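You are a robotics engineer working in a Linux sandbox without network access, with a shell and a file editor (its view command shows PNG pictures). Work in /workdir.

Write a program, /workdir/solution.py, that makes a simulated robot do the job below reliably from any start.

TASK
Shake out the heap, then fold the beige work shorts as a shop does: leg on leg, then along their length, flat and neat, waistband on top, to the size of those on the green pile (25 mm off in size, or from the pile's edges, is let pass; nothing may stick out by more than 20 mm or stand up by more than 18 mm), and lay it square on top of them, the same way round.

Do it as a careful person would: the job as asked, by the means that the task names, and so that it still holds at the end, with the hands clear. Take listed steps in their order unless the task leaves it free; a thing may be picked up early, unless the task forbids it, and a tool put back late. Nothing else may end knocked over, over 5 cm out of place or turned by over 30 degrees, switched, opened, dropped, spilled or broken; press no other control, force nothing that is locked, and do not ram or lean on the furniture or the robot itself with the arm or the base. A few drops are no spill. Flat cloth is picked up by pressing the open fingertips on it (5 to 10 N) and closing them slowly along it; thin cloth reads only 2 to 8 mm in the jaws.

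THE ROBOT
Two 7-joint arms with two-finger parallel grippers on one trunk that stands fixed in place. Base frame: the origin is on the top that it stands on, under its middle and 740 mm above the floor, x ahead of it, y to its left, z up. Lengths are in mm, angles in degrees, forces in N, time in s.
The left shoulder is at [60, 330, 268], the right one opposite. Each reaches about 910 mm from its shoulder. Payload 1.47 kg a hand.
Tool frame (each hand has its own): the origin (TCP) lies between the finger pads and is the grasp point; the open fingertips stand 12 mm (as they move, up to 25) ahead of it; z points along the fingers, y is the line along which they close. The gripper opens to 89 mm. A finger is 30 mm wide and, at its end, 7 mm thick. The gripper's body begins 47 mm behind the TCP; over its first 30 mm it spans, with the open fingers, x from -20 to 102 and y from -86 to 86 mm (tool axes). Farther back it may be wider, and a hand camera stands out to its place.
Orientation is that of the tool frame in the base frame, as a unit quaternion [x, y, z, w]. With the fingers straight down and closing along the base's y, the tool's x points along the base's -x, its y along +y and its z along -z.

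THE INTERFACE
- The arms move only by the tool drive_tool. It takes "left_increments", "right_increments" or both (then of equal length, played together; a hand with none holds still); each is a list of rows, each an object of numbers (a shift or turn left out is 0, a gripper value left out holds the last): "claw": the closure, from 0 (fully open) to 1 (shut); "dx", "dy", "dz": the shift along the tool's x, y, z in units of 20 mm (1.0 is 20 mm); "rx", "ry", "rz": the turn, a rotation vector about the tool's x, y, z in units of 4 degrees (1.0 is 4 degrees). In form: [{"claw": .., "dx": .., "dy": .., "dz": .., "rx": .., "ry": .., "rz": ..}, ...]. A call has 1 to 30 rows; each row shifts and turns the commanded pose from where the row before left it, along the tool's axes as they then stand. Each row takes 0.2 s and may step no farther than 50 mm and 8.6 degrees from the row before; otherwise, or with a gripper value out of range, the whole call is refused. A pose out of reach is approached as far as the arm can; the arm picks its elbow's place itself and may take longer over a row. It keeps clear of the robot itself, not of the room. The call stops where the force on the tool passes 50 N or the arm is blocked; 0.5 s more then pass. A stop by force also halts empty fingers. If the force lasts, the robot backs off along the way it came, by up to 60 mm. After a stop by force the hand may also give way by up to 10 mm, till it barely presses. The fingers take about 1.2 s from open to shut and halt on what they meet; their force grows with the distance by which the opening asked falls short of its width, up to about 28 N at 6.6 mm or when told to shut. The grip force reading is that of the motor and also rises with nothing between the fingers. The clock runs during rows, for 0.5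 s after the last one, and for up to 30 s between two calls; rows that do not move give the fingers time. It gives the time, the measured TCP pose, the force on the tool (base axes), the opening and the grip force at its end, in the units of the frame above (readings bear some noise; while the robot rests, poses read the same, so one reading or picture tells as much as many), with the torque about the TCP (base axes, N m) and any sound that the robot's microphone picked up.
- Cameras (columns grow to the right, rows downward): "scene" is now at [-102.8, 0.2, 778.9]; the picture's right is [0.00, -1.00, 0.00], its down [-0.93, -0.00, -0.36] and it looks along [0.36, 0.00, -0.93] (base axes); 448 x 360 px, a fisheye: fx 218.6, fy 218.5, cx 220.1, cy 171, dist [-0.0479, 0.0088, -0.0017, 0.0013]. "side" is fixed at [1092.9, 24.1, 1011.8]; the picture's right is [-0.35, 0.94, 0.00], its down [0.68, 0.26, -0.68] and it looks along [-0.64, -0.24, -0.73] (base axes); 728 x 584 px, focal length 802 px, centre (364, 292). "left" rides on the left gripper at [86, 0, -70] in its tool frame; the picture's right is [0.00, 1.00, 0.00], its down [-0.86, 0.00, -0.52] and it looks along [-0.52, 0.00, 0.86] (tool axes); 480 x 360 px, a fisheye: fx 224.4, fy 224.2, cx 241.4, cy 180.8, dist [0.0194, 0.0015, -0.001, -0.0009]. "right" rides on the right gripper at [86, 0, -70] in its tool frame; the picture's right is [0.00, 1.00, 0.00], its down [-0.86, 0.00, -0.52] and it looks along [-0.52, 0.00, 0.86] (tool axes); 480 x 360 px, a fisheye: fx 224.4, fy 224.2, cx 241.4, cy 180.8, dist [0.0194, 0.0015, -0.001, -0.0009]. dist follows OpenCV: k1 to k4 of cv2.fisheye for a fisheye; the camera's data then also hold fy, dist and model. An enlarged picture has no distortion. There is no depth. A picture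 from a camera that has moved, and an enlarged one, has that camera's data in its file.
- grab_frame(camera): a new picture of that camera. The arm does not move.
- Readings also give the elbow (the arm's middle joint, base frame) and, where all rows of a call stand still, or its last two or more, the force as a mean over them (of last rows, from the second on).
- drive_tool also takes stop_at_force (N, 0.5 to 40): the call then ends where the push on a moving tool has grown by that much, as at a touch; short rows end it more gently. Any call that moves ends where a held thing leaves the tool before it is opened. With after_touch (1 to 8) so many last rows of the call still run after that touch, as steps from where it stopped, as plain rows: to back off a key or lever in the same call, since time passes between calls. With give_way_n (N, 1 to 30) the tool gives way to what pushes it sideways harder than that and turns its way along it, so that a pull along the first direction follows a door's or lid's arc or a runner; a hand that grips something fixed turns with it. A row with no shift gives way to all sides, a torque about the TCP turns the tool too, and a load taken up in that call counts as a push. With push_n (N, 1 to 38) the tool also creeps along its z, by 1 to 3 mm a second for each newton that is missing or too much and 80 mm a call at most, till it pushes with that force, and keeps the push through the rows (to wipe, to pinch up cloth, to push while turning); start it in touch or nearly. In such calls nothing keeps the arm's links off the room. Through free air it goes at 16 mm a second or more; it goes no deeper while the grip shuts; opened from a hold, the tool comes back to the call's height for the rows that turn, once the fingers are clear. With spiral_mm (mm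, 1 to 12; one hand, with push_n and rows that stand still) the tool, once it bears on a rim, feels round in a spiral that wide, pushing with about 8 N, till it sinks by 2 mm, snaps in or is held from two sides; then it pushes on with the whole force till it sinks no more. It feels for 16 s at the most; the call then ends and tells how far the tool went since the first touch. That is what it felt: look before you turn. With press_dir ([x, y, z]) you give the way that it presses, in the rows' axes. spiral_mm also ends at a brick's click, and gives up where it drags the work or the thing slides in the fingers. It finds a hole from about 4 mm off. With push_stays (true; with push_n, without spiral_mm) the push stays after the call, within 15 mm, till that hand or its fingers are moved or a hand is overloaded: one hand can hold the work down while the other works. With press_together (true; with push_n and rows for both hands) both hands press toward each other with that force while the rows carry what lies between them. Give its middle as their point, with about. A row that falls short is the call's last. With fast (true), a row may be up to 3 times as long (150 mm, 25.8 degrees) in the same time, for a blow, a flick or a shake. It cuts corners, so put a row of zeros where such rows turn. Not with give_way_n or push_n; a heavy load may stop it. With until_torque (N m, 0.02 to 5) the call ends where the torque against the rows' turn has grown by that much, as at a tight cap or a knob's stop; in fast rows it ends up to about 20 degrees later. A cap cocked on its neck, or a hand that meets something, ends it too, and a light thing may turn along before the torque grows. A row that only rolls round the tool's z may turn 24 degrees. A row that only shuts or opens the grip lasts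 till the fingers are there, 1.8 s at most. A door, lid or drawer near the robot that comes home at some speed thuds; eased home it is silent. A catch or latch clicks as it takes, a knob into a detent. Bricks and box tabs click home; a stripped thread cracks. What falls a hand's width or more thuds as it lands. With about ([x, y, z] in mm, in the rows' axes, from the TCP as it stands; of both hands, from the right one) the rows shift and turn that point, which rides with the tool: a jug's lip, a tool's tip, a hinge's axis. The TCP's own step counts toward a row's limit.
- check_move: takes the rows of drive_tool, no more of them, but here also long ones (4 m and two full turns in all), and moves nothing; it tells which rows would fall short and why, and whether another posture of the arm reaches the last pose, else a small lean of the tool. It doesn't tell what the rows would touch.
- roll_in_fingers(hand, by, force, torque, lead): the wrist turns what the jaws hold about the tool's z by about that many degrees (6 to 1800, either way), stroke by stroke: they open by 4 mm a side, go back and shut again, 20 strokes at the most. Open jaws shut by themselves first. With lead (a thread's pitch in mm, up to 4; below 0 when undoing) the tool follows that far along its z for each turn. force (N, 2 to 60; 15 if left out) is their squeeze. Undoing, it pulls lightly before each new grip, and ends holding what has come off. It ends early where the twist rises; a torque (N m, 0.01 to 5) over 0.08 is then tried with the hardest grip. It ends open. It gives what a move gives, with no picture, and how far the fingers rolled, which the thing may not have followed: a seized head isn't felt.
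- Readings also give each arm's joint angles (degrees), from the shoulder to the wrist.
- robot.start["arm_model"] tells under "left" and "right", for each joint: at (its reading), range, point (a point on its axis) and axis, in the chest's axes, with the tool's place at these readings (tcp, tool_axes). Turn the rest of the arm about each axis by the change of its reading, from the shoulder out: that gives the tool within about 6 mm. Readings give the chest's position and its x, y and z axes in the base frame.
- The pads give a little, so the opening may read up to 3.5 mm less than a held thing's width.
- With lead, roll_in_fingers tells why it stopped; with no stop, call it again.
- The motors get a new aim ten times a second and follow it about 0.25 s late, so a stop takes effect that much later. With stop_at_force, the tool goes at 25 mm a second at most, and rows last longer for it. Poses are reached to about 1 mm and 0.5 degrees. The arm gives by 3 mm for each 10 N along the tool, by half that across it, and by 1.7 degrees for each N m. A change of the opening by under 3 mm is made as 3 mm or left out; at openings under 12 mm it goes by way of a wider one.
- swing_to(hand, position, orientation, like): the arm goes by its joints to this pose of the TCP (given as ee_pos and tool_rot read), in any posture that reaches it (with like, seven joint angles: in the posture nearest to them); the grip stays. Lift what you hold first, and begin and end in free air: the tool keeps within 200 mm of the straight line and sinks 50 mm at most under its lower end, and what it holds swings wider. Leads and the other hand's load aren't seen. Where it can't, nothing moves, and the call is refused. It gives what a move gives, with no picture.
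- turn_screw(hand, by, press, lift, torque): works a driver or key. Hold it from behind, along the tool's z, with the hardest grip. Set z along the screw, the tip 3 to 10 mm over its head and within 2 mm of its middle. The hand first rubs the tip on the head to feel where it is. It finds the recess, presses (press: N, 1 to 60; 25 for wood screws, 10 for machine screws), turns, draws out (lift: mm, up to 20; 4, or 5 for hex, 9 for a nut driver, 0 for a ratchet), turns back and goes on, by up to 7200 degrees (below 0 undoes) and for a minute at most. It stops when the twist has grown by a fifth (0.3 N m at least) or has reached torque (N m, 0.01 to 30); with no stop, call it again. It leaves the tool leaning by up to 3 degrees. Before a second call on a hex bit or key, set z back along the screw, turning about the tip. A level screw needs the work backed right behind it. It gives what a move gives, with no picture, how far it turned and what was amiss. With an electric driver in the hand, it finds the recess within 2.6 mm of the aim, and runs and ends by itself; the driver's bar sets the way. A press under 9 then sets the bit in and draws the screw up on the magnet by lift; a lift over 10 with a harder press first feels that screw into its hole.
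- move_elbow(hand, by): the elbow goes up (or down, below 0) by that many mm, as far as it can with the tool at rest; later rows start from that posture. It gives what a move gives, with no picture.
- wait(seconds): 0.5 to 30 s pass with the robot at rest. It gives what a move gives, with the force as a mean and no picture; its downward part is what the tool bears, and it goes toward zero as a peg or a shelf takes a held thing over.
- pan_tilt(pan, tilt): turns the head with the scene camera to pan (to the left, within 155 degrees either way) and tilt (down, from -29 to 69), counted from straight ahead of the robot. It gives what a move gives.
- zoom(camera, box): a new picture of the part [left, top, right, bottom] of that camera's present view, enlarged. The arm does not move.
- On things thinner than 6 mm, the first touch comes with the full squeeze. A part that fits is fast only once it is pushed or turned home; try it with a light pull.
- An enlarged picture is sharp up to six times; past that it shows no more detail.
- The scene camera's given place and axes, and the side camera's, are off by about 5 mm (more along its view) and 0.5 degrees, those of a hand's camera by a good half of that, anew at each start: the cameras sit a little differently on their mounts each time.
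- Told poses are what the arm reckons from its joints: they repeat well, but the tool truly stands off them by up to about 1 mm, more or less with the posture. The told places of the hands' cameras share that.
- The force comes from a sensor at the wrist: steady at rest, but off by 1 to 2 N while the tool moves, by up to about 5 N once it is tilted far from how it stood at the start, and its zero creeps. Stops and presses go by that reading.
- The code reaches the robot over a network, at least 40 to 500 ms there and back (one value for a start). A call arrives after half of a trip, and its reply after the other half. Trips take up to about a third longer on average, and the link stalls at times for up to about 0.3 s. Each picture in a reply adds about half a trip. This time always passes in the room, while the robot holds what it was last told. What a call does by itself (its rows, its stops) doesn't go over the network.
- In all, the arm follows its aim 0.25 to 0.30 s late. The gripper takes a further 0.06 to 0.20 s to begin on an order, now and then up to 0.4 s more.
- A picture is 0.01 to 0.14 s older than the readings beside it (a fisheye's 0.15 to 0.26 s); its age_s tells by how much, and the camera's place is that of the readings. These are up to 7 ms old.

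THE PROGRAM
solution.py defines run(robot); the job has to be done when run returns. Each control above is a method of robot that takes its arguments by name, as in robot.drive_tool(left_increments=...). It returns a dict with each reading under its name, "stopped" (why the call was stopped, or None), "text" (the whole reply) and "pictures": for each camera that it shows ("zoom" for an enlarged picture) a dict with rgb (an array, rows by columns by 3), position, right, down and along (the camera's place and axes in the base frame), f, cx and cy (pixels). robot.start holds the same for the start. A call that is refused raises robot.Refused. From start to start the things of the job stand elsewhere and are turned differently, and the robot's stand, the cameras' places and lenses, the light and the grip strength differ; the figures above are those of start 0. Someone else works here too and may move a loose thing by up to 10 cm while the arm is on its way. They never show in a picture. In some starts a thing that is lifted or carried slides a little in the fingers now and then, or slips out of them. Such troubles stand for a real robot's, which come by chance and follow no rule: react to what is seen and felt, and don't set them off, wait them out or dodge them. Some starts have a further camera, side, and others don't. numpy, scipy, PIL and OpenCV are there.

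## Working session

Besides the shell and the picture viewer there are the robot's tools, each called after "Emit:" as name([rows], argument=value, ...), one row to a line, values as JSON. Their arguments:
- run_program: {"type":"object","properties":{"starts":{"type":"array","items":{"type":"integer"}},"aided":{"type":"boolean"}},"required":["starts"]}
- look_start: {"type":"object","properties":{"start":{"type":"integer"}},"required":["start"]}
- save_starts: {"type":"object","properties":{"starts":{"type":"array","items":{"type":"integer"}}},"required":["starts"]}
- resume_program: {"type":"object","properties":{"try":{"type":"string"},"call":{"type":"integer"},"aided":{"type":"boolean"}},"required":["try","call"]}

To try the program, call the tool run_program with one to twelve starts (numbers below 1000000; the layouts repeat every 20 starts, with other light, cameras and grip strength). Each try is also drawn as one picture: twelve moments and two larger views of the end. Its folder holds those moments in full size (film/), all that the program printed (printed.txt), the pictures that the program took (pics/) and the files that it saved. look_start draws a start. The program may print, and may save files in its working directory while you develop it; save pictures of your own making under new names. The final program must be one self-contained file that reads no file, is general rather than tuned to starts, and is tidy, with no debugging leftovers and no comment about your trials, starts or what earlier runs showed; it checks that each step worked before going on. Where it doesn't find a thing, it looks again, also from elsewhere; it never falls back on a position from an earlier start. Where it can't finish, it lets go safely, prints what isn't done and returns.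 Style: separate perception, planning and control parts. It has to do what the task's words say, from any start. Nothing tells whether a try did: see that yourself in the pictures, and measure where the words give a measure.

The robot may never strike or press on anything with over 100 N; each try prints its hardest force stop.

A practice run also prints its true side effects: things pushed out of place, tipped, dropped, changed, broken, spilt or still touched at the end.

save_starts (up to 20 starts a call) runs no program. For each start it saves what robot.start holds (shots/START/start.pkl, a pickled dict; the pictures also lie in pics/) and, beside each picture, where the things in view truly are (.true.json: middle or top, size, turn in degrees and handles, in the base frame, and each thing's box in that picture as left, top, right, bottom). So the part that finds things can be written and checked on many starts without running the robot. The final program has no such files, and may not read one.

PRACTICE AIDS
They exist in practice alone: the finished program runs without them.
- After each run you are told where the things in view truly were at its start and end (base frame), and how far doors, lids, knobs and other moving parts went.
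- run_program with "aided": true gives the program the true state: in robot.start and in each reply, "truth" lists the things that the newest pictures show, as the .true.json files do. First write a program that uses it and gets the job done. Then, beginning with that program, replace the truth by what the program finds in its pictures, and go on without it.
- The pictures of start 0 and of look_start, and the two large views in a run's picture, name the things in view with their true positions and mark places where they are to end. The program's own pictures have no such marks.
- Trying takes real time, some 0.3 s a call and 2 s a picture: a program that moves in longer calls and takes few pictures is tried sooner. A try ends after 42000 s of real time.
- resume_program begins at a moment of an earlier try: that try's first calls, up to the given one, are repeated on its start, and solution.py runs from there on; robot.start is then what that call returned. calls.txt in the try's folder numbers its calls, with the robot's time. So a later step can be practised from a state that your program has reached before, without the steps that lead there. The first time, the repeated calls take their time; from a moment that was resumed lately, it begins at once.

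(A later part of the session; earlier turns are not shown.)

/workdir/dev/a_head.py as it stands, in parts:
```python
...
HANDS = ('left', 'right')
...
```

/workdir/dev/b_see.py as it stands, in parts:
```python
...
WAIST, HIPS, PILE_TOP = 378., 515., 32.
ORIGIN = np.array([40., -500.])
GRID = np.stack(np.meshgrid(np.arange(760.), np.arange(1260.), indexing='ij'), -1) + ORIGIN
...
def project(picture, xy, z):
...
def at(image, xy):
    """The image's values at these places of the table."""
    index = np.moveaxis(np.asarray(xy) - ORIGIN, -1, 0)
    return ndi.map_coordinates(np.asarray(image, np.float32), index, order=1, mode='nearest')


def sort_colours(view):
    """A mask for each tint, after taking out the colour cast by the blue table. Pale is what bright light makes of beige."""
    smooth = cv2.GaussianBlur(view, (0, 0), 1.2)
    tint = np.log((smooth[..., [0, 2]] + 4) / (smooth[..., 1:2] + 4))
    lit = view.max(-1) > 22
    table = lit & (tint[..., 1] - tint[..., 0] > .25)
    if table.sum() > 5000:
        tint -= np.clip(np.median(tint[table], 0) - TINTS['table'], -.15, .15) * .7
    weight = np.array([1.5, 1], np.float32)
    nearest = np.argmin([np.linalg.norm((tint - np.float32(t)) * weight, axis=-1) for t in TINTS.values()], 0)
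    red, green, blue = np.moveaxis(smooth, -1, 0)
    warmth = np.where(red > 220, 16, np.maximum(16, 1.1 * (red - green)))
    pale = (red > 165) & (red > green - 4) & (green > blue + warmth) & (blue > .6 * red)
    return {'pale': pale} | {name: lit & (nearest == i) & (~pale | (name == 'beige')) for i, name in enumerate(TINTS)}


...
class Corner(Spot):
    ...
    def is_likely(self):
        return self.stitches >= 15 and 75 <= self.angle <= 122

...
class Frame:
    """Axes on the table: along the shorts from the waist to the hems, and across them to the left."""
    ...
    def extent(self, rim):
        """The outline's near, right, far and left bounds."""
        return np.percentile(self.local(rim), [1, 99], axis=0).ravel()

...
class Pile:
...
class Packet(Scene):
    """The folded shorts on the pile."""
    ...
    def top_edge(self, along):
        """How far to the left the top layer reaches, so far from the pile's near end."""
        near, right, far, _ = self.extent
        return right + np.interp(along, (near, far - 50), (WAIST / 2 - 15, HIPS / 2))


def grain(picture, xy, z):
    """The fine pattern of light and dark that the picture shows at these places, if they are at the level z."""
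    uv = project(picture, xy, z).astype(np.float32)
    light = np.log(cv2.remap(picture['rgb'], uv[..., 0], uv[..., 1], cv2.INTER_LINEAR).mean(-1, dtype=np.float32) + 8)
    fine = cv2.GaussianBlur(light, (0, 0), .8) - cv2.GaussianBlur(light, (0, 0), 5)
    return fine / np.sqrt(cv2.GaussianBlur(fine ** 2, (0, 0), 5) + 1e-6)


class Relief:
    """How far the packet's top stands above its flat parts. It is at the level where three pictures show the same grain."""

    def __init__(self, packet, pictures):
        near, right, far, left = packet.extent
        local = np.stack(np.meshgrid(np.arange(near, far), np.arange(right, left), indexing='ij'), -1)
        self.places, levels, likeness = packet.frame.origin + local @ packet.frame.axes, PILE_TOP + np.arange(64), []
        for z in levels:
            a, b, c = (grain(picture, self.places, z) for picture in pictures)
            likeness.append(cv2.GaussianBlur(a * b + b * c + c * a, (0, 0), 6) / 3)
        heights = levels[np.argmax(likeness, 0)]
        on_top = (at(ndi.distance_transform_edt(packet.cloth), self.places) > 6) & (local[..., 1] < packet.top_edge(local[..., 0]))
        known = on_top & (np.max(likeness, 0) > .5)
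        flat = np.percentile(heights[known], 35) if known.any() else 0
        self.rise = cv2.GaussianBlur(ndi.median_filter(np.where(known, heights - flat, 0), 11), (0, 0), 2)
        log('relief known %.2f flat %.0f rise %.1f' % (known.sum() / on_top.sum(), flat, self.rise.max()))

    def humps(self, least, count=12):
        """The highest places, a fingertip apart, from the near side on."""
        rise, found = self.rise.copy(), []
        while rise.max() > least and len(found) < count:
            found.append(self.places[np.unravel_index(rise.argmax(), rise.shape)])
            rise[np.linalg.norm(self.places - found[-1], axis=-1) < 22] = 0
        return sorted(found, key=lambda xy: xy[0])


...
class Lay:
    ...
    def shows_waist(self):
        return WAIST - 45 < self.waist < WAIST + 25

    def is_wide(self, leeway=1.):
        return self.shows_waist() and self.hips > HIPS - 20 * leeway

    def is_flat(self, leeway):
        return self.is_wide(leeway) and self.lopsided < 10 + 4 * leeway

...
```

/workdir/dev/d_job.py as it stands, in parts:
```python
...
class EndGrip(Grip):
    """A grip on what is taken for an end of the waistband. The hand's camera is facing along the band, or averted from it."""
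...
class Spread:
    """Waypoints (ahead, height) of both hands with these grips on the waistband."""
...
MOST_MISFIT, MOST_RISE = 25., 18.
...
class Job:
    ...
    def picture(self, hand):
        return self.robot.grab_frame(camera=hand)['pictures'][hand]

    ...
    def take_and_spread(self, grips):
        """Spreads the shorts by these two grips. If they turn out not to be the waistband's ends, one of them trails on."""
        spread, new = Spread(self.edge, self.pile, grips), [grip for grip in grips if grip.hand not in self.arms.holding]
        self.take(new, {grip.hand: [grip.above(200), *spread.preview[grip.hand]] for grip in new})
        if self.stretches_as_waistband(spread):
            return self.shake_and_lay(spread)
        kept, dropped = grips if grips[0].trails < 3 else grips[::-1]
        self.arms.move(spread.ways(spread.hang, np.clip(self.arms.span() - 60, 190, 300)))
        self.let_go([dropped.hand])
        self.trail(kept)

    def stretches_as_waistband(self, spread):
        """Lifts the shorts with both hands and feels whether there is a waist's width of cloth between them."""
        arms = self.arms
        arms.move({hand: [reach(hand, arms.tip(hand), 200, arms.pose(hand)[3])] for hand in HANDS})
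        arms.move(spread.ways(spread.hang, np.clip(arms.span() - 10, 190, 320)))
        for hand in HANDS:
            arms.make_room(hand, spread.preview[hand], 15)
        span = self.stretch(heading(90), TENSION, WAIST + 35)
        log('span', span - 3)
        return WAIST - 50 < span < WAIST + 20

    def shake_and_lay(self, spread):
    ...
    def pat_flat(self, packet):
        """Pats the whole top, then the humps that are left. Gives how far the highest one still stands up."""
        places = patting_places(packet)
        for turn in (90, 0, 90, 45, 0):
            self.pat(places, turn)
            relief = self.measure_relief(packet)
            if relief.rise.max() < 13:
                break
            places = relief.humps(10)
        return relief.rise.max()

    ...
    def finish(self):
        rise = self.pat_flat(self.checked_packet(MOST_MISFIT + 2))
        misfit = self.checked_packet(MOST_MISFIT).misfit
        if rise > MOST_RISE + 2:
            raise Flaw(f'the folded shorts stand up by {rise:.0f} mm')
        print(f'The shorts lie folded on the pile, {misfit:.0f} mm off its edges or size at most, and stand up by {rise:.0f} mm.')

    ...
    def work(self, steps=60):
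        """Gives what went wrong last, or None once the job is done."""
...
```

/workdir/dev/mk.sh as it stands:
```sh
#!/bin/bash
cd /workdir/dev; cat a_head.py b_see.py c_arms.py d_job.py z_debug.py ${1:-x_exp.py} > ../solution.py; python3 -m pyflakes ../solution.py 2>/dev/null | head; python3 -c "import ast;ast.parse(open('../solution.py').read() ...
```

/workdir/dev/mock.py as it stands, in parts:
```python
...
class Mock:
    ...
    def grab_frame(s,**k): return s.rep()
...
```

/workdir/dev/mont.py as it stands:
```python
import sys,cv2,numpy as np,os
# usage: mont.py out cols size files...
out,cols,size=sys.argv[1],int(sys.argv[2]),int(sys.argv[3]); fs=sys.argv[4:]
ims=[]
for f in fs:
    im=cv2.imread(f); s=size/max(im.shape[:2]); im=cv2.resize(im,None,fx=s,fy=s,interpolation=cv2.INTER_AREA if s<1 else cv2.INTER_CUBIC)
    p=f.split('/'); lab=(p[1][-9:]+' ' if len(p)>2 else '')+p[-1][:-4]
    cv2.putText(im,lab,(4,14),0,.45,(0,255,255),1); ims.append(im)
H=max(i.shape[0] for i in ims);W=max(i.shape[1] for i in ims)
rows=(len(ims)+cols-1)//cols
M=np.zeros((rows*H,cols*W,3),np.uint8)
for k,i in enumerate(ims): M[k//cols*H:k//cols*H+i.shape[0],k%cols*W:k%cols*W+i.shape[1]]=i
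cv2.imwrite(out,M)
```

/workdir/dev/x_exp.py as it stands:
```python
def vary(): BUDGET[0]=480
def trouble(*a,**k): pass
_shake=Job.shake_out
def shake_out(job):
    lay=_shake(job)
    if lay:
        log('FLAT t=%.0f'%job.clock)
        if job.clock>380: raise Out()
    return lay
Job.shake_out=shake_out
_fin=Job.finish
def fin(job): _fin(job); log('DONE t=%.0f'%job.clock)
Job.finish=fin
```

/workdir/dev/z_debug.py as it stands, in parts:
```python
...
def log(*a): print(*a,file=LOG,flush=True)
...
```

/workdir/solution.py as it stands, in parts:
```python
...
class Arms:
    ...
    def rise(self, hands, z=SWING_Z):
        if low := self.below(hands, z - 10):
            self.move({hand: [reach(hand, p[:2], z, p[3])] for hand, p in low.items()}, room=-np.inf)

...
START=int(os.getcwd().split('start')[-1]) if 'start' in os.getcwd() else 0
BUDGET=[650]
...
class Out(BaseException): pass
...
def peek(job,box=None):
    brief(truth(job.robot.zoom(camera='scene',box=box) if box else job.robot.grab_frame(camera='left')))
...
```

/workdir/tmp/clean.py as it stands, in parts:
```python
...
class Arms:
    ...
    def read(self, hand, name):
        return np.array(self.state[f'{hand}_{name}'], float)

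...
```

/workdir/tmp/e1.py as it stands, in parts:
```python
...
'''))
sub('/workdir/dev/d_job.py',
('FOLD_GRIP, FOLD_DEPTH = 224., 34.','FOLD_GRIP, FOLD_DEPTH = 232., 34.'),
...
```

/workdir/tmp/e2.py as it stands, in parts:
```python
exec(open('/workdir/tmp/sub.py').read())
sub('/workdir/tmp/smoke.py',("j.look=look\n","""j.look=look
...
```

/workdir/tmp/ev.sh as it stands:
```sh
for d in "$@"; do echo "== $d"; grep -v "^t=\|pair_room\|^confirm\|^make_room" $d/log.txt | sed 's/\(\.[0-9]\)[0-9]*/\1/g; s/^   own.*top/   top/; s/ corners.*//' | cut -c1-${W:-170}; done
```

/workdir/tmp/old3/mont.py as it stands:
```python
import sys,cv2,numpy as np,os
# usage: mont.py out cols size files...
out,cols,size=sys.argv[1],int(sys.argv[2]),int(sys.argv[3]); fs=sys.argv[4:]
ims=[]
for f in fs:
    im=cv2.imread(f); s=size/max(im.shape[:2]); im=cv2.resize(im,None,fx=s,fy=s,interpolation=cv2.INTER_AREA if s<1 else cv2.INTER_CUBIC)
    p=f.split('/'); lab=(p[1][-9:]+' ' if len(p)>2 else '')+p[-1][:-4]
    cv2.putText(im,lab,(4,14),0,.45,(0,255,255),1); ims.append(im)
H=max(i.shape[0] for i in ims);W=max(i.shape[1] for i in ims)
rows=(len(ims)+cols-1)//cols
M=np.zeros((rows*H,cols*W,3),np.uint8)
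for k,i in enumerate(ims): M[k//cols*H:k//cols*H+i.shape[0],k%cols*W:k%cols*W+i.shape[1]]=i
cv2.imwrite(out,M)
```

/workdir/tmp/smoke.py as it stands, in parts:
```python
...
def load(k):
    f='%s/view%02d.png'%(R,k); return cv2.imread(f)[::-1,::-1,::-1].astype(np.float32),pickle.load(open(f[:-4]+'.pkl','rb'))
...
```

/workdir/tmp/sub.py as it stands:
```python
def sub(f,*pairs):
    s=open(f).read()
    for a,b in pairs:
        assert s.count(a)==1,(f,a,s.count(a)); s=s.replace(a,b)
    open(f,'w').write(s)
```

View /workdir/tmp/m.png

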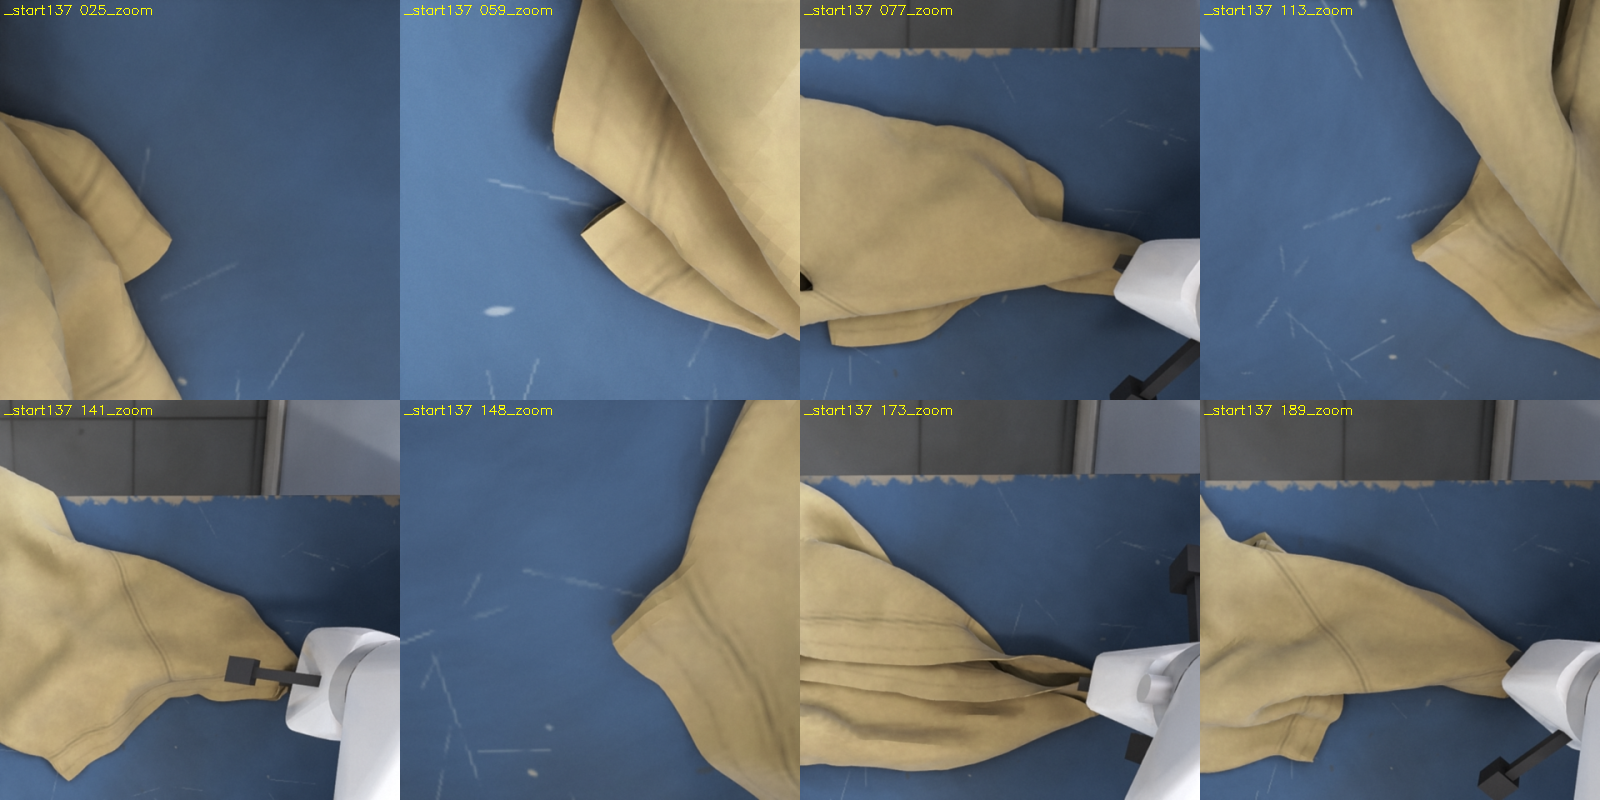

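```bash
cd /workdir; cat > tmp/t_tr.py <<'EOF'
import glob,re,pickle,numpy as np,collections
S=collections.defaultdict(list)
for f in sorted(glob.glob('runs/0[35]*/log.txt')):
    if f[5:8] in ('030',): continue
    L=open(f).read().splitlines(); tr=None; n=0; last=''
    for l in L:
        if l.startswith('t='): last=l
        if l.startswith('trail'):
            tr=l.split()[1:]; n+=1
            if len(tr)<3: tr=None
        if l.startswith('SETBACK'): tr=None
        if l.startswith('VIEW') and tr:
            k=int(l.split()[1]); i=pickle.load(open(f[:-7]+'view%02d.pkl'%k,'rb')); t=i['t']
            if t:
                m=re.search(tr[0][0].upper()+r'\[(-?\d+), (-?\d+)',last); h=np.array([float(m[1]),float(m[2])]); W=np.array(t['own_corners'])[2:,:2]; d=np.linalg.norm(W-h,axis=1)
                if d.min()<30:
                    far=W[d.argmax()]; c=np.array(t['centre'][:2]); ax=(c-h)/np.linalg.norm(c-h); nr=np.array([-ax[1],ax[0]]); nr*=-np.sign(nr[0])
                    seen=bool(re.search(r' [AB]\[',l)); S[(tr[0],tr[1],tr[2],'first' if n==1 else 'later')].append('%s%+.0f/z%.0f'%('Y' if seen else 'n',(far-h)@nr,t['own_corners'][2+d.argmax()][2]))
            tr=None
for k in sorted(S): print(k,'%d/%d'%(sum(s[0]=='Y' for s in S[k]),len(S[k])),*S[k])
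EOF
python3 tmp/t_tr.py; grep -h "^trail" runs/03[1-5]*/log.txt | cut -c1-30 | awk '{print $1,$2,$3,$4}' | sort | uniq -c | sort -rn | head
```

```text
('left', 'averted', '0', 'later') 1/3 n+25/z1 Y-144/z8 n+43/z66
('left', 'averted', '150', 'later') 0/2 n+110/z17 n-15/z1
('left', 'averted', '180', 'later') 1/4 Y+106/z22 n-26/z64 n+45/z1 n+40/z1
('left', 'averted', '250', 'later') 2/4 n-83/z46 Y-138/z7 Y+125/z8 n+80/z1
('left', 'facing', '0', 'later') 1/2 n-61/z34 Y+173/z23
('right', 'averted', '0', 'later') 0/1 n-4/z90
('right', 'averted', '150', 'later') 0/1 n-50/z9
('right', 'averted', '180', 'later') 1/3 n-103/z13 n+59/z21 Y+190/z33
('right', 'averted', '250', 'later') 1/1 Y+113/z31
('right', 'facing', '0', 'first') 15/15 Y+115/z4 Y+155/z5 Y+146/z4 Y+109/z5 Y+141/z7 Y+123/z6 Y+138/z5 Y+109/z5 Y+106/z4 Y+155/z9 Y+113/z3 Y+136/z11 Y+105/z5 Y+110/z2 Y+122/z5
('right', 'facing', '0', 'later') 1/3 Y+151/z6 n+65/z4 n-0/z4
('right', 'facing', '180', 'later') 1/3 n-113/z1 Y+124/z11 n-6/z72
('right', 'facing', '30', 'later') 1/1 Y+109/z8
('right', 'facing', '90', 'later') 5/6 Y+65/z55 Y+111/z7 Y+142/z33 n+76/z3 Y+130/z47 Y+173/z4
     97 trail right  
     68 trail left  
     15 trail right -90 
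     11 trail right 100 
     10 trail right 1 
      9 trail left 100 
      9 trail left 1 
      8 trail left -90 
      5 trail left 2 
      4 trail right 3 
```

```bash
cd /workdir; cat > tmp/t_c.py <<'EOF'
import glob,re,numpy as np
R=[]
for f in sorted(glob.glob('runs/03[3-7]*/log.txt')+glob.glob('runs/05*/log.txt')):
    for l in open(f):
        if l.startswith('VIEW') and 'survey' in l and not l.startswith('VIEW 1 '):
            R+=[(m[0] in 'AB',int(m[1]),int(m[2])) for m in re.findall(r'([-hAB])\[[^\]]*\] w(\d+) a(\d+)',l)]
R=np.array(R); print(len(R))
A=[0,65,75,85,95,106,115,122,130,180]; W=[0,8,15,22,30,99]
print('      ',*['%7d'%a for a in A[:-1]])
for w0,w1 in zip(W,W[1:]):
    print('w%2d   '%w0,*['%3d/%-3d'%((k:=R[(R[:,1]>=w0)&(R[:,1]<w1)&(R[:,2]>=a0)&(R[:,2]<a1)])[:,0].sum(),len(k)) for a0,a1 in zip(A,A[1:])])
EOF
python3 tmp/t_c.py; grep -n "149.2\|146.0" runs/051_start137/calls.txt; cat tmp/st.py
```

```text
2617
             0      65      75      85      95     106     115     122     130
w 0      4/38    3/41    3/100   9/269  13/368  15/278  11/228  25/294   8/344
w 8      1/2     3/8     5/7     9/20   10/41   14/47    1/38    6/26    4/42 
w15      0/0     4/4    11/17   15/27   26/39   14/28    7/27   11/24    2/10 
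w22      0/0     1/2     7/10    4/9    26/34   12/18    8/18    7/14    4/12 
w30      0/0     0/0     2/4     4/5    18/33   15/28    9/18   14/25    6/19 
103:103 146.0 s drive_tool
104:104 149.2 s drive_tool
149:149 235.0 s swing_to
import sys,pickle,time
A=sys.argv[1:]
exec(open('/workdir/dev/a_head.py').read()+open('/workdir/dev/b_see.py').read())
def height(pics,F,S=np.arange(-5,290,1.),C=np.arange(-5,280,1.),Z=np.arange(30,96,1.),win=5):
    xy=F.origin+np.stack(np.meshgrid(S,C,indexing='ij'),-1)@F.axes
    L=[np.log(p['rgb'].mean(-1,dtype=np.float32)+8) for p in pics]; costs=[]
    for z in Z:
        w=[]
        for p,l in zip(pics,L):
            uv=project(p,xy,z).astype(np.float32); k=cv2.remap(l,uv[...,0],uv[...,1],cv2.INTER_LINEAR)
            k=cv2.GaussianBlur(k,(0,0),.8)-cv2.GaussianBlur(k,(0,0),5); w.append(k/np.sqrt(cv2.GaussianBlur(k*k,(0,0),win)+1e-6))
        costs.append(cv2.GaussianBlur(w[0]*w[1]+w[1]*w[2]+w[0]*w[2],(0,0),win)/3)
    costs=np.array(costs); uv=project(pics[1],xy,55).astype(np.float32)
    return Z[costs.argmax(0)],costs.max(0),cv2.remap(pics[1]['rgb'],uv[...,0],uv[...,1],cv2.INTER_LINEAR)
rows=[]
for f in A:
    pics,o,an,t,rim=pickle.load(open(f,'rb')); h,c,im=height(pics,Frame(o,an)); print(f,pics[0]['rgb'].shape,t['top_z'],np.percentile(c,[10,50,90]),np.percentile(h[c>.5],[50,90,99,100]))
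    col=cv2.applyColorMap(np.clip((h-35)*255/50,0,255).astype(np.uint8),cv2.COLORMAP_JET); col[c<.3]=0
    rows.append(np.vstack([im[::-1,::-1,::-1],col[::-1,::-1]]))
cv2.imwrite('/workdir/tmp/m.png',cv2.resize(np.hstack(rows),None,fx=min(1.5,5.8/len(A)),fy=min(1.5,5.8/len(A))))
```

```bash
cd /workdir; python3 tmp/st.py runs/051_start120/stereo_1.pkl runs/051_start123/stereo_2.pkl runs/051_start139/stereo_[15].pkl runs/051_start135/stereo_1.pkl
```

```text
runs/051_start120/stereo_1.pkl (480, 480, 3) 62.0 [0.34754688 0.61456776 0.96526266] [49. 58. 90. 95.]
runs/051_start123/stereo_2.pkl (480, 480, 3) 60.0 [0.32455721 0.68435329 0.97287604] [57. 63. 80. 95.]
runs/051_start139/stereo_1.pkl (480, 480, 3) 64.0 [0.31453956 0.6263321  0.92315966] [55. 64. 68. 95.]
runs/051_start139/stereo_5.pkl (480, 480, 3) 61.0 [0.3104872  0.62440485 0.94703948] [55. 63. 67. 95.]
runs/051_start135/stereo_1.pkl (480, 480, 3) 64.0 [0.2661378  0.56033951 0.89127185] [49. 59. 76. 93.]
```

View /workdir/tmp/m.png

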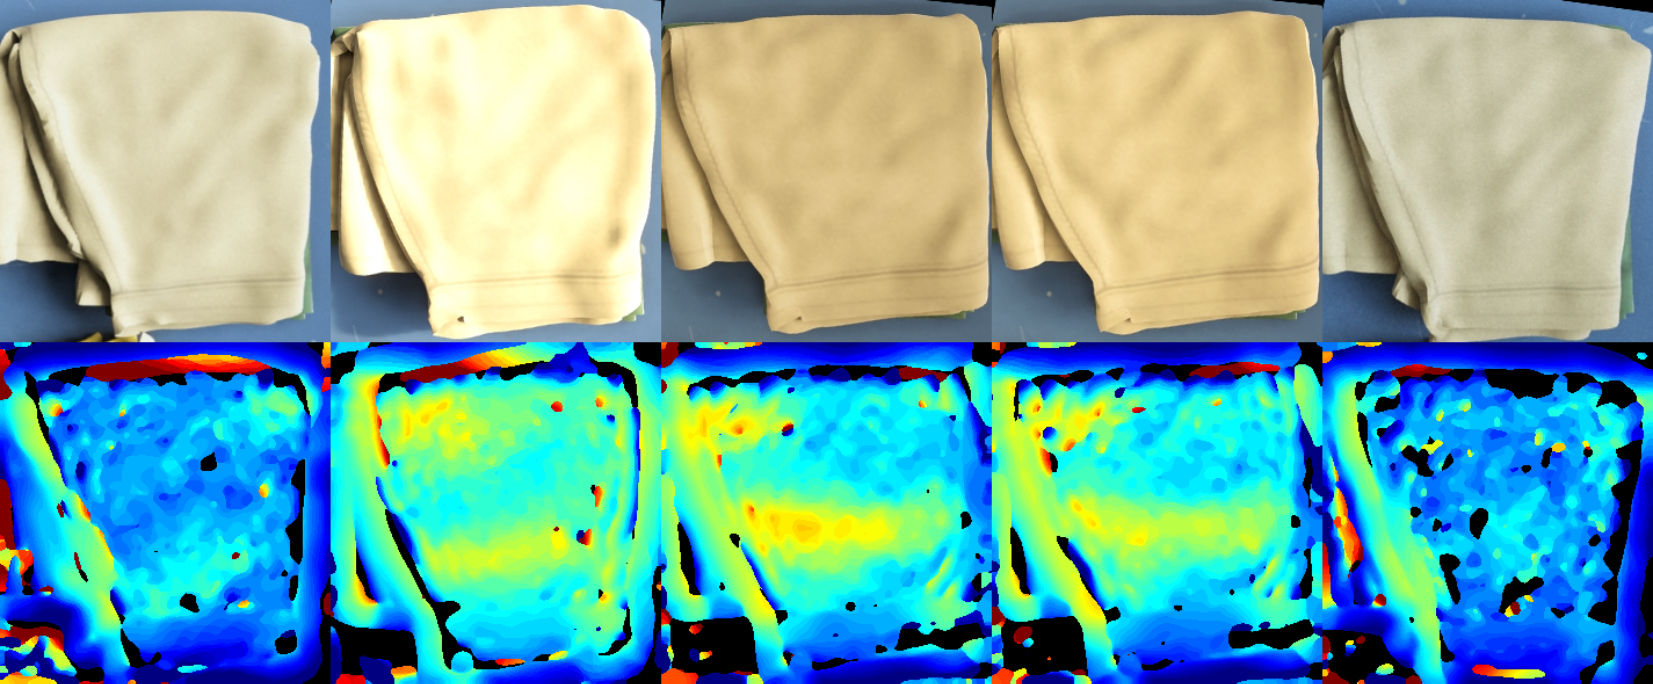

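```bash
cd /workdir; cat > tmp/st2.py <<'EOF'
import sys,pickle,time,glob
exec(open('/workdir/dev/a_head.py').read()+open('/workdir/dev/b_see.py').read())
np.set_printoptions(precision=0,suppress=True,linewidth=200)
G=lambda a,s:cv2.GaussianBlur(a,(0,0),s)
def grain2(picture,xy,z,lo,hi,nrm):
    uv=project(picture,xy,z).astype(np.float32); light=cv2.remap(picture['L'],uv[...,0],uv[...,1],cv2.INTER_LINEAR)
    fine=G(light,lo)-G(light,hi); return fine/np.sqrt(G(fine**2,nrm)+1e-7)
VAR=eval(sys.argv[1]); ims=[]; T=[]
fs=sorted(glob.glob('runs/04[78]*/stereo*.pkl')+glob.glob('runs/05*/stereo*.pkl'))
fs=[f for f in fs if not any(k in f for k in ('123/stereo_3','123/stereo_4','139/stereo_4','139/stereo_2'))]
for f in fs:
    pics,o,an,t,rim=pickle.load(open(f,'rb')); F=Frame(o,an); near,right,far,left=F.extent(rim)
    for p in pics: p['L']=np.log(p['rgb'].mean(-1,dtype=np.float32)+8)
    m=np.zeros(GRID.shape[:2],np.uint8); cv2.fillPoly(m,[(rim-ORIGIN)[:,::-1].astype(np.int32)],1)
    local=np.stack(np.meshgrid(np.arange(near,far),np.arange(right,left),indexing='ij'),-1); xy=F.origin+local@F.axes; Z=32+np.arange(64.)
    dist=at(ndi.distance_transform_edt(m),xy); top=local[...,1]<right+np.interp(local[...,0],(near,far-50),(WAIST/2-15,HIPS/2)); out=[]; row=[]
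    for lo,hi,nrm,win,th,margin in VAR:
        L=[]
        for z in Z:
            a,b,c=(grain2(p,xy,z,lo,hi,nrm) for p in pics); L.append([G(k,win) for k in (a*b,b*c,c*a)])
        L=np.array(L); i=L.mean(1).argmax(0); h=Z[i]; least=np.take_along_axis(L.min(1),i[None],0)[0]
        known=(dist>margin)&top&(least>th); flat=np.percentile(h[known],35); r=G(ndi.median_filter(np.where(known,h-flat,0),11),2)
        out.append(r.max()); col=cv2.applyColorMap(np.clip((r+10)*255/45,0,255).astype(np.uint8),cv2.COLORMAP_JET); col[~known]//=3
        im=cv2.resize(col[::-1,::-1],(100,100),interpolation=cv2.INTER_AREA); cv2.putText(im,'%d %d'%(t['top_z']-48,r.max()),(2,96),0,.4,(255,255,255)); row.append(im)
    ims.append(np.vstack(row)); T.append([t['top_z']-48,*out]); print(f[5:],np.array(T[-1]))
T=np.array(T); E=T[:,1:]-T[:,:1]; print('bias',E.mean(0).round(1).tolist(),'sd',E.std(0).round(1).tolist()); cv2.imwrite('tmp/m.png',np.hstack(ims))
EOF
time python3 tmp/st2.py "[(.8,5,5,6,.35,6),(.8,5,5,6,.45,6),(.7,3,3,6,.3,6),(.7,2.5,2,7,.25,6)]"
```

```text
047_start102/stereo_a.pkl [31. 25. 25. 24. 23.]
047_start102/stereo_b.pkl [18. 21. 17. 15. 15.]
047_start102/stereo_c.pkl [15. 15. 15. 14. 14.]
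048_start114/stereo_a.pkl [36. 30. 30. 28. 28.]
048_start114/stereo_b.pkl [25. 24. 24. 23. 23.]
048_start114/stereo_c.pkl [21. 20. 20. 19. 19.]
051_start120/stereo_1.pkl [14. 41. 38. 12. 12.]
051_start120/stereo_2.pkl [12. 10.  9. 11. 10.]
051_start123/stereo_1.pkl [15. 36. 24. 11. 11.]
051_start123/stereo_2.pkl [12. 36. 36.  8.  8.]
051_start123/stereo_5.pkl [12. 37. 36.  9.  8.]
051_start135/stereo_1.pkl [16. 13. 13. 28. 22.]
051_start138/stereo_1.pkl [16. 15. 15. 14. 14.]
051_start138/stereo_2.pkl [14. 13. 13. 12. 12.]
051_start139/stereo_1.pkl [16. 40. 33. 38. 14.]
051_start139/stereo_3.pkl [14. 13. 13. 13. 12.]
051_start139/stereo_5.pkl [13. 41. 39. 12. 11.]
bias [7.6, 5.8, -0.6, -2.6] sd [13.0, 11.6, 6.9, 2.9]
real	1m5.675s
user	1m2.287s
sys	0m2.235s
```

View /workdir/tmp/m.png

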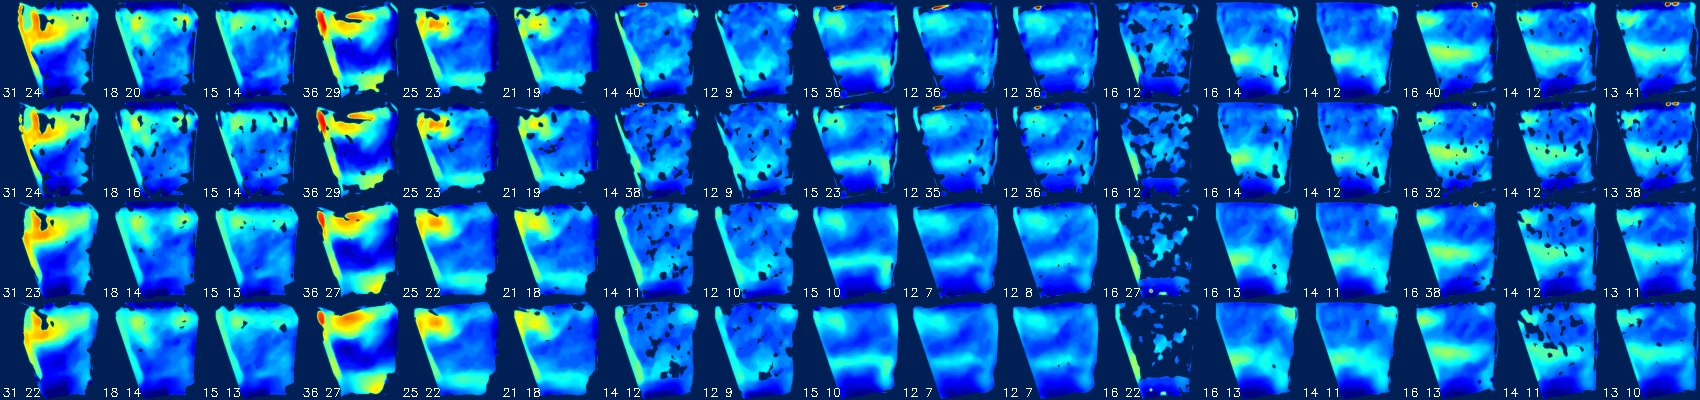

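```bash
cd /workdir; python3 - <<'EOF'
exec(open('/workdir/tmp/sub.py').read())
sub('tmp/st2.py',("known=(dist>margin)&top&(least>th);","known=(dist>margin)&top&(least>th)&(ndi.morphological_gradient(h,3)<=4); lb,_=ndi.label(known); known&=np.bincount(lb.ravel())[lb]>1500;"))
EOF
time python3 tmp/st2.py "[(.8,5,5,6,.35,6),(.8,4,3,6,.3,6),(.7,3,3,6,.25,6),(.7,3,3,7,.22,6),(.7,2.5,2,7,.2,6)]"
```

```text
047_start102/stereo_a.pkl [31. 25. 24. 23. 23. 23.]
047_start102/stereo_b.pkl [18. 17. 17. 15. 16. 15.]
047_start102/stereo_c.pkl [15. 15. 13. 14. 13. 14.]
048_start114/stereo_a.pkl [36. 30. 28. 28. 24. 25.]
048_start114/stereo_b.pkl [25. 24. 23. 23. 23. 23.]
048_start114/stereo_c.pkl [21. 20. 19. 19. 19. 19.]
051_start120/stereo_1.pkl [14. 14. 12. 12. 12. 12.]
051_start120/stereo_2.pkl [12. 10. 10. 11. 10. 10.]
051_start123/stereo_1.pkl [15. 14. 11. 11. 11. 11.]
051_start123/stereo_2.pkl [12. 10.  9.  8.  8.  8.]
051_start123/stereo_5.pkl [12. 10.  9.  9.  9.  8.]
051_start135/stereo_1.pkl [16. 13. 13. 14. 14. 14.]
051_start138/stereo_1.pkl [16. 15. 13. 14. 13. 14.]
051_start138/stereo_2.pkl [14. 13. 12. 12. 12. 12.]
051_start139/stereo_1.pkl [16. 15. 14. 14. 14. 14.]
051_start139/stereo_3.pkl [14. 13. 13. 13. 13. 13.]
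051_start139/stereo_5.pkl [13. 13. 12. 12. 11. 11.]
bias [-1.8, -2.8, -2.9, -3.2, -3.2] sd [1.7, 1.9, 2.1, 2.7, 2.5]
real	1m18.065s
user	1m14.391s
sys	0m2.683s
```

View /workdir/tmp/m.png

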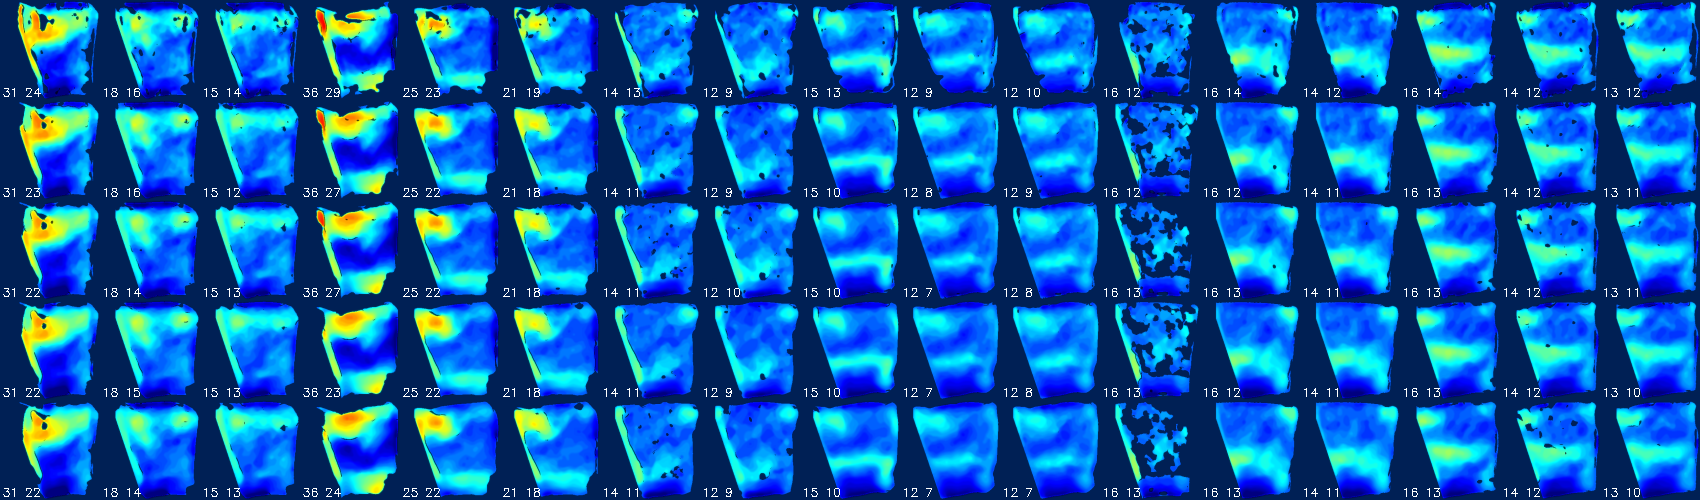

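```bash
cd /workdir; cat > tmp/e3.py <<'EOF'
exec(open('/workdir/tmp/sub.py').read())
sub('/workdir/dev/b_see.py',
('''    fine = cv2.GaussianBlur(light, (0, 0), .8) - cv2.GaussianBlur(light, (0, 0), 5)
    return fine / np.sqrt(cv2.GaussianBlur(fine ** 2, (0, 0), 5) + 1e-6)
''','''    fine = blur(light, .8) - blur(light, 4)
    return fine / np.sqrt(blur(fine ** 2, 3) + 1e-7)


def surface(pictures, places, levels):
    """The level at which three pictures show the same grain, and where that is sure: in large patches without steps."""
    likeness, least = [], []
    for z in levels:
        a, b, c = (grain(picture, places, z) for picture in pictures)
        pairs = [blur(product, 6) for product in (a * b, b * c, c * a)]
        likeness.append(np.mean(pairs, 0))
        least.append(np.min(pairs, 0))
    best = np.argmax(likeness, 0)
    matched = np.take_along_axis(np.array(least), best[None], 0)[0] > .3
    patches, _ = ndi.label(matched & (ndi.morphological_gradient(levels[best], 3) <= 4))
    return levels[best], (patches > 0) & (np.bincount(patches.ravel())[patches] > 4000)
'''),
('''"""How far the packet's top stands above its flat parts. It is at the level where three pictures show the same grain."""''','''"""How far the packet's top stands above its flat parts."""'''),
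('''        self.places, levels, likeness = packet.frame.origin + local @ packet.frame.axes, PILE_TOP + np.arange(64), []
        for z in levels:
            a, b, c = (grain(picture, self.places, z) for picture in pictures)
            likeness.append(cv2.GaussianBlur(a * b + b * c + c * a, (0, 0), 6) / 3)
        heights = levels[np.argmax(likeness, 0)]
        on_top = (at(ndi.distance_transform_edt(packet.cloth), self.places) > 6) & (local[..., 1] < packet.top_edge(local[..., 0]))
        known = on_top & (np.max(likeness, 0) > .5)
''','''        self.places = packet.frame.origin + local @ packet.frame.axes
        inside = at(ndi.distance_transform_edt(packet.cloth), self.places) > 6
        on_top = inside & (local[..., 1] < packet.top_edge(local[..., 0]))
        heights, known = surface(pictures, self.places, PILE_TOP + np.arange(64), on_top)
'''),
("def surface(pictures, places, levels):","def surface(pictures, places, levels, within):"),
("ndi.label(matched & (ndi","ndi.label(within & matched & (ndi"),
("[patches] > 4000)","[patches] > 1500)"),
("cv2.GaussianBlur(ndi.median_filter(np.where(known, heights - flat, 0), 11), (0, 0), 2)","blur(ndi.median_filter(np.where(known, heights - flat, 0), 11), 2)"),
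("cv2.GaussianBlur(view, (0, 0), 1.2)","blur(view, 1.2)"),
('''def sort_colours(view):''','''def blur(image, sigma):
    return cv2.GaussianBlur(image, (0, 0), sigma)


def sort_colours(view):'''),
("self.stitches >= 15 and 75 <= self.angle <= 122","self.stitches >= 15 and 66 <= self.angle <= 122"),
)
sub('/workdir/dev/d_job.py',
('''        for turn in (90, 0, 90, 45, 0):''','''        for turn in (90, 0, 90, 45):'''),
('''            if relief.rise.max() < 13:
                break
            places = relief.humps(10)''','''            if relief.rise.max() < 11:
                break
            places = relief.humps(8)'''),
('''        if self.stretches_as_waistband(spread):
            return self.shake_and_lay(spread)
        kept, dropped = grips if grips[0].trails < 3 else grips[::-1]
''','''        convincing = grips[1].spot.is_likely()
        if WAIST - (80 if convincing else 50) < self.lift_and_stretch(spread) < WAIST + 20:
            return self.shake_and_lay(spread)
        kept, dropped = grips[::-1] if convincing and grips[0].trails > 1 else grips
'''),
('''    def stretches_as_waistband(self, spread):
        """Lifts the shorts with both hands and feels whether there is a waist's width of cloth between them."""''','''    def lift_and_stretch(self, spread):
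        """Lifts the shorts with both hands and feels how much cloth there is between them."""'''),
('''        return WAIST - 50 < span < WAIST + 20
''','''        return span
'''),
("if rise > MOST_RISE + 2:","if rise > MOST_RISE:"),
)
EOF
python3 tmp/e3.py; cat > tmp/t_rel.py <<'EOF'
import sys,pickle,glob,time
exec(open('/workdir/dev/a_head.py').read()+open('/workdir/dev/b_see.py').read()); log=lambda *a:print(*a,end=' ')
for f in sys.argv[1:]:
    pics,o,an,t,rim=pickle.load(open(f,'rb')); p=Packet.__new__(Packet); p.frame=Frame(o,an); p.extent=p.frame.extent(rim)
    p.cloth=np.zeros(GRID.shape[:2],np.uint8); cv2.fillPoly(p.cloth,[(rim-ORIGIN)[:,::-1].astype(np.int32)],1); t0=time.time(); r=Relief(p,pics)
    print(f[5:],t['top_z']-48,len(r.humps(8)),'%.1fs'%(time.time()-t0))
EOF
python3 tmp/t_rel.py runs/051*/stereo*.pkl
cat > dev/x_r.py <<'EOF'
def vary(): pass
def trouble(*a,**k): pass
def resume(robot,k=2,run='051'):
    job=Job(robot); i=pickle.load(open('/workdir/runs/%s_start%d/view%02d.pkl'%(run,START,k),'rb'))
    p=job.pile=Pile.__new__(Pile); p.frame=Frame(*i['frame']); p.rim=p.points=i['pile']; p.extent=p.frame.extent(p.rim); job.edge=i['edge']
    return job,job.arms,p.frame
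def held(hand,camera,trails):
    g=EndGrip.__new__(EndGrip); g.hand,g.camera,g.trails=hand,camera,trails; return g
_shake=Job.shake_out
def shake_out(job):
    if _shake(job): log('FLAT t=%.0f'%job.clock); raise Out()
Job.shake_out=shake_out
def _run(robot):
    job,a,F=resume(robot); G=[held('right','facing',1),held('left','averted',0)]
    a.holding={g.hand:g for g in G}; BUDGET[0]=job.clock+200
    for h in HANDS: robot.grab_frame(camera=h)
    robot.pan_tilt(pan=0,tilt=25); peek(job,[120,80,330,280])
    job.shake_and_lay(Spread(job.edge,job.pile,G)); job.work()
EOF
dev/mk.sh x_r.py; python3 tmp/undef.py solution.py
```

```text
relief known 0.97 flat 49 rise 12.0 051_start120/stereo_1.pkl 14.0 10 1.1s
relief known 0.97 flat 49 rise 10.0 051_start120/stereo_2.pkl 12.0 4 1.1s
relief known 0.99 flat 56 rise 11.0 051_start123/stereo_1.pkl 15.0 12 1.2s
relief known 0.98 flat 56 rise 9.0 051_start123/stereo_2.pkl 12.0 4 1.2s
relief known 0.99 flat 56 rise 10.0 051_start123/stereo_3.pkl 12.0 3 1.2s
relief known 0.98 flat 56 rise 9.9 051_start123/stereo_4.pkl 12.0 4 1.2s
relief known 0.99 flat 55 rise 9.0 051_start123/stereo_5.pkl 12.0 5 1.3s
relief known 0.74 flat 48 rise 13.0 051_start135/stereo_1.pkl 16.0 5 1.2s
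relief known 0.99 flat 47 rise 13.0 051_start138/stereo_1.pkl 16.0 11 1.4s
relief known 0.98 flat 46 rise 12.0 051_start138/stereo_2.pkl 14.0 9 1.2s
relief known 0.96 flat 53 rise 15.0 051_start139/stereo_1.pkl 16.0 12 1.2s
relief known 0.96 flat 52 rise 14.5 051_start139/stereo_2.pkl 15.0 12 1.2s
relief known 0.96 flat 54 rise 13.0 051_start139/stereo_3.pkl 14.0 12 1.3s
relief known 0.95 flat 53 rise 13.0 051_start139/stereo_4.pkl 13.0 12 1.3s
relief known 0.97 flat 54 rise 11.9 051_start139/stereo_5.pkl 13.0 12 1.3s
unused globals []
unused members []
unknown members []
```

Emit:
resume_program(try="051_start137", call=104, aided=true)

```text
start 137: the program ran to its end; ended at 178 s after 21 calls; force stops 0; side effects: none; picture: runs/052_start137/film.png
truly, at the start (base frame, mm): beige work shorts middle [336.0, -176.0, 30.0], its own corners (two of the hem, then the upper outer ends) [[385.0, -187.0, 1.0], [385.0, -75.0, 1.0], [270.0, -48.0, 4.0], [239.0, -189.0, 3.0]], the middle of its top edge [316.0, -94.0, 1.0], 19% lying open
truly, at the end (base frame, mm): beige work shorts middle [435.0, -11.0, -5.0], its own corners (two of the hem, then the upper outer ends) [[614.0, -256.0, -82.0], [607.0, 251.0, -88.0], [209.0, 154.0, 8.0], [207.0, -170.0, 8.0]], the middle of its top edge [290.0, -9.0, 1.0], 78% lying open; folded green shorts middle [366.0, 461.0, 24.0], turned 94.0 degrees; folded green shorts middle [374.0, 461.0, 8.0], turned 92.0 degrees; duster middle [116.0, 554.0, 19.0], its own corners [[198.0, 500.0, 4.0], [130.0, 561.0, 1.0], [146.0, 603.0, 25.0], [34.0, 445.0, 2.0]], 28% lying open
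```

```bash
cd /workdir; sh tmp/ev.sh runs/052_start137; ls runs/052_start137/pics | grep png | head -12; P=runs/052_start137/pics; python3 dev/v.py 1 0.6 runs/052_start137/view01.png; cp tmp/m.png tmp/m1.png; python3 dev/mont.py tmp/m.png 4 430 $(ls $P/*.png | grep -v "/000_" | head -3) tmp/m1.png
```

```text
== runs/052_start137
   top 548.0
VIEW 1 survey t=175 B[ 202 -175] w33 a104 A[204 160] w24 a108
   top 25.0
lay [203.9 159.8] [ 202.1 -174.6] 334.4 [203.1 -15.4] 0.6 5.2 504.4
FLAT t=175
OUT OF BUDGET
127_left.png
128_right.png
130_zoom.png
144_right.png
145_zoom.png
146_zoom.png
147_zoom.png
148_zoom.png
149_zoom.png
150_zoom.png
```

View /workdir/tmp/m.png

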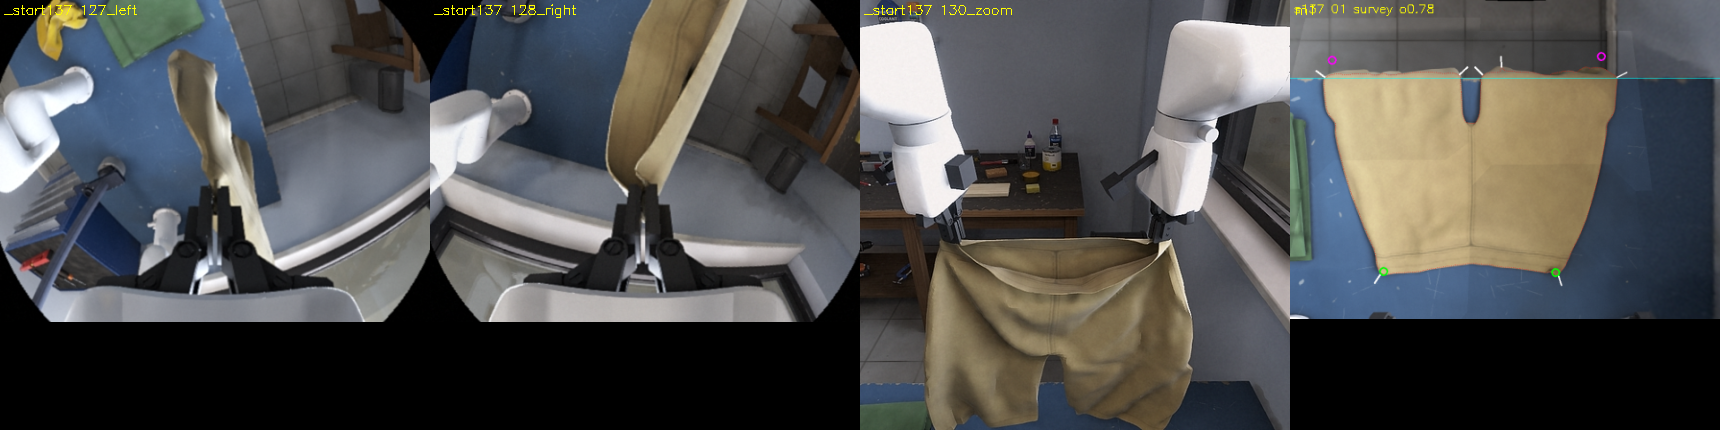

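```bash
cd /workdir; for d in runs/051* runs/037*; do echo $d $(grep -B3 "^FLAT" $d/log.txt | grep -o "open [0-9.]* top [0-9.]*"); done; cat > tmp/e4.py <<'EOF'
exec(open('/workdir/tmp/sub.py').read())
sub('/workdir/dev/b_see.py',
("return WAIST - 45 < self.waist < WAIST + 25","return WAIST - 70 < self.waist < WAIST + 25"),
("return self.is_wide(leeway) and self.lopsided < 10 + 4 * leeway","return self.is_wide(leeway) and self.waist > WAIST - 48 and self.lopsided < 10 + 4 * leeway"),
)
EOF
python3 tmp/e4.py; python3 tmp/smoke.py runs/037_start102 1,3,4,5,6,7 2>&1 | tail -6; sed -i 's/BUDGET\[0\]=480/BUDGET[0]=700/; s/job.clock>380/job.clock>520/' dev/x_exp.py; dev/mk.sh; python3 tmp/undef.py solution.py; tar czf bak/dev053.tgz dev
```

```text
runs/051_start120 open 0.93 top 25.0
runs/051_start123 open 0.73 top 31.0
runs/051_start135 open 0.79 top 26.0
runs/051_start137
runs/051_start138 open 0.77 top 30.0
runs/051_start139 open 0.74 top 28.0
runs/037_start101 open 0.79 top 31.0
runs/037_start102 open 0.76 top 29.0
runs/037_start105 open 0.93 top 28.0
runs/037_start106 open 0.92 top 23.0
runs/037_start107
runs/037_start108
runs/037_start109 open 0.78 top 31.0 open 0.77 top 24.0
runs/037_start110 open 0.94 top 29.0
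runs/037_start112 open 0.79 top 34.0
runs/037_start113 open 0.93 top 30.0
runs/037_start114 open 0.9 top 27.0
runs/037_start116 open 0.93 top 26.0
   errors near right far left strayed [ 0. 13. -6.  0.  0.] 12.849095655630938
   relief known 0.92 flat 53 rise 23.0
   relief known 0.98 flat 51 rise 15.9
   relief known 0.97 flat 49 rise 14.0
out of views
end L (23, [461.0, 430.0, 109.0], [73, -1, -87, 139, -1, 41, 81]) R 29 gap 46 miss 0
unused globals ['START', 'peek']
unused members []
unknown members []
```

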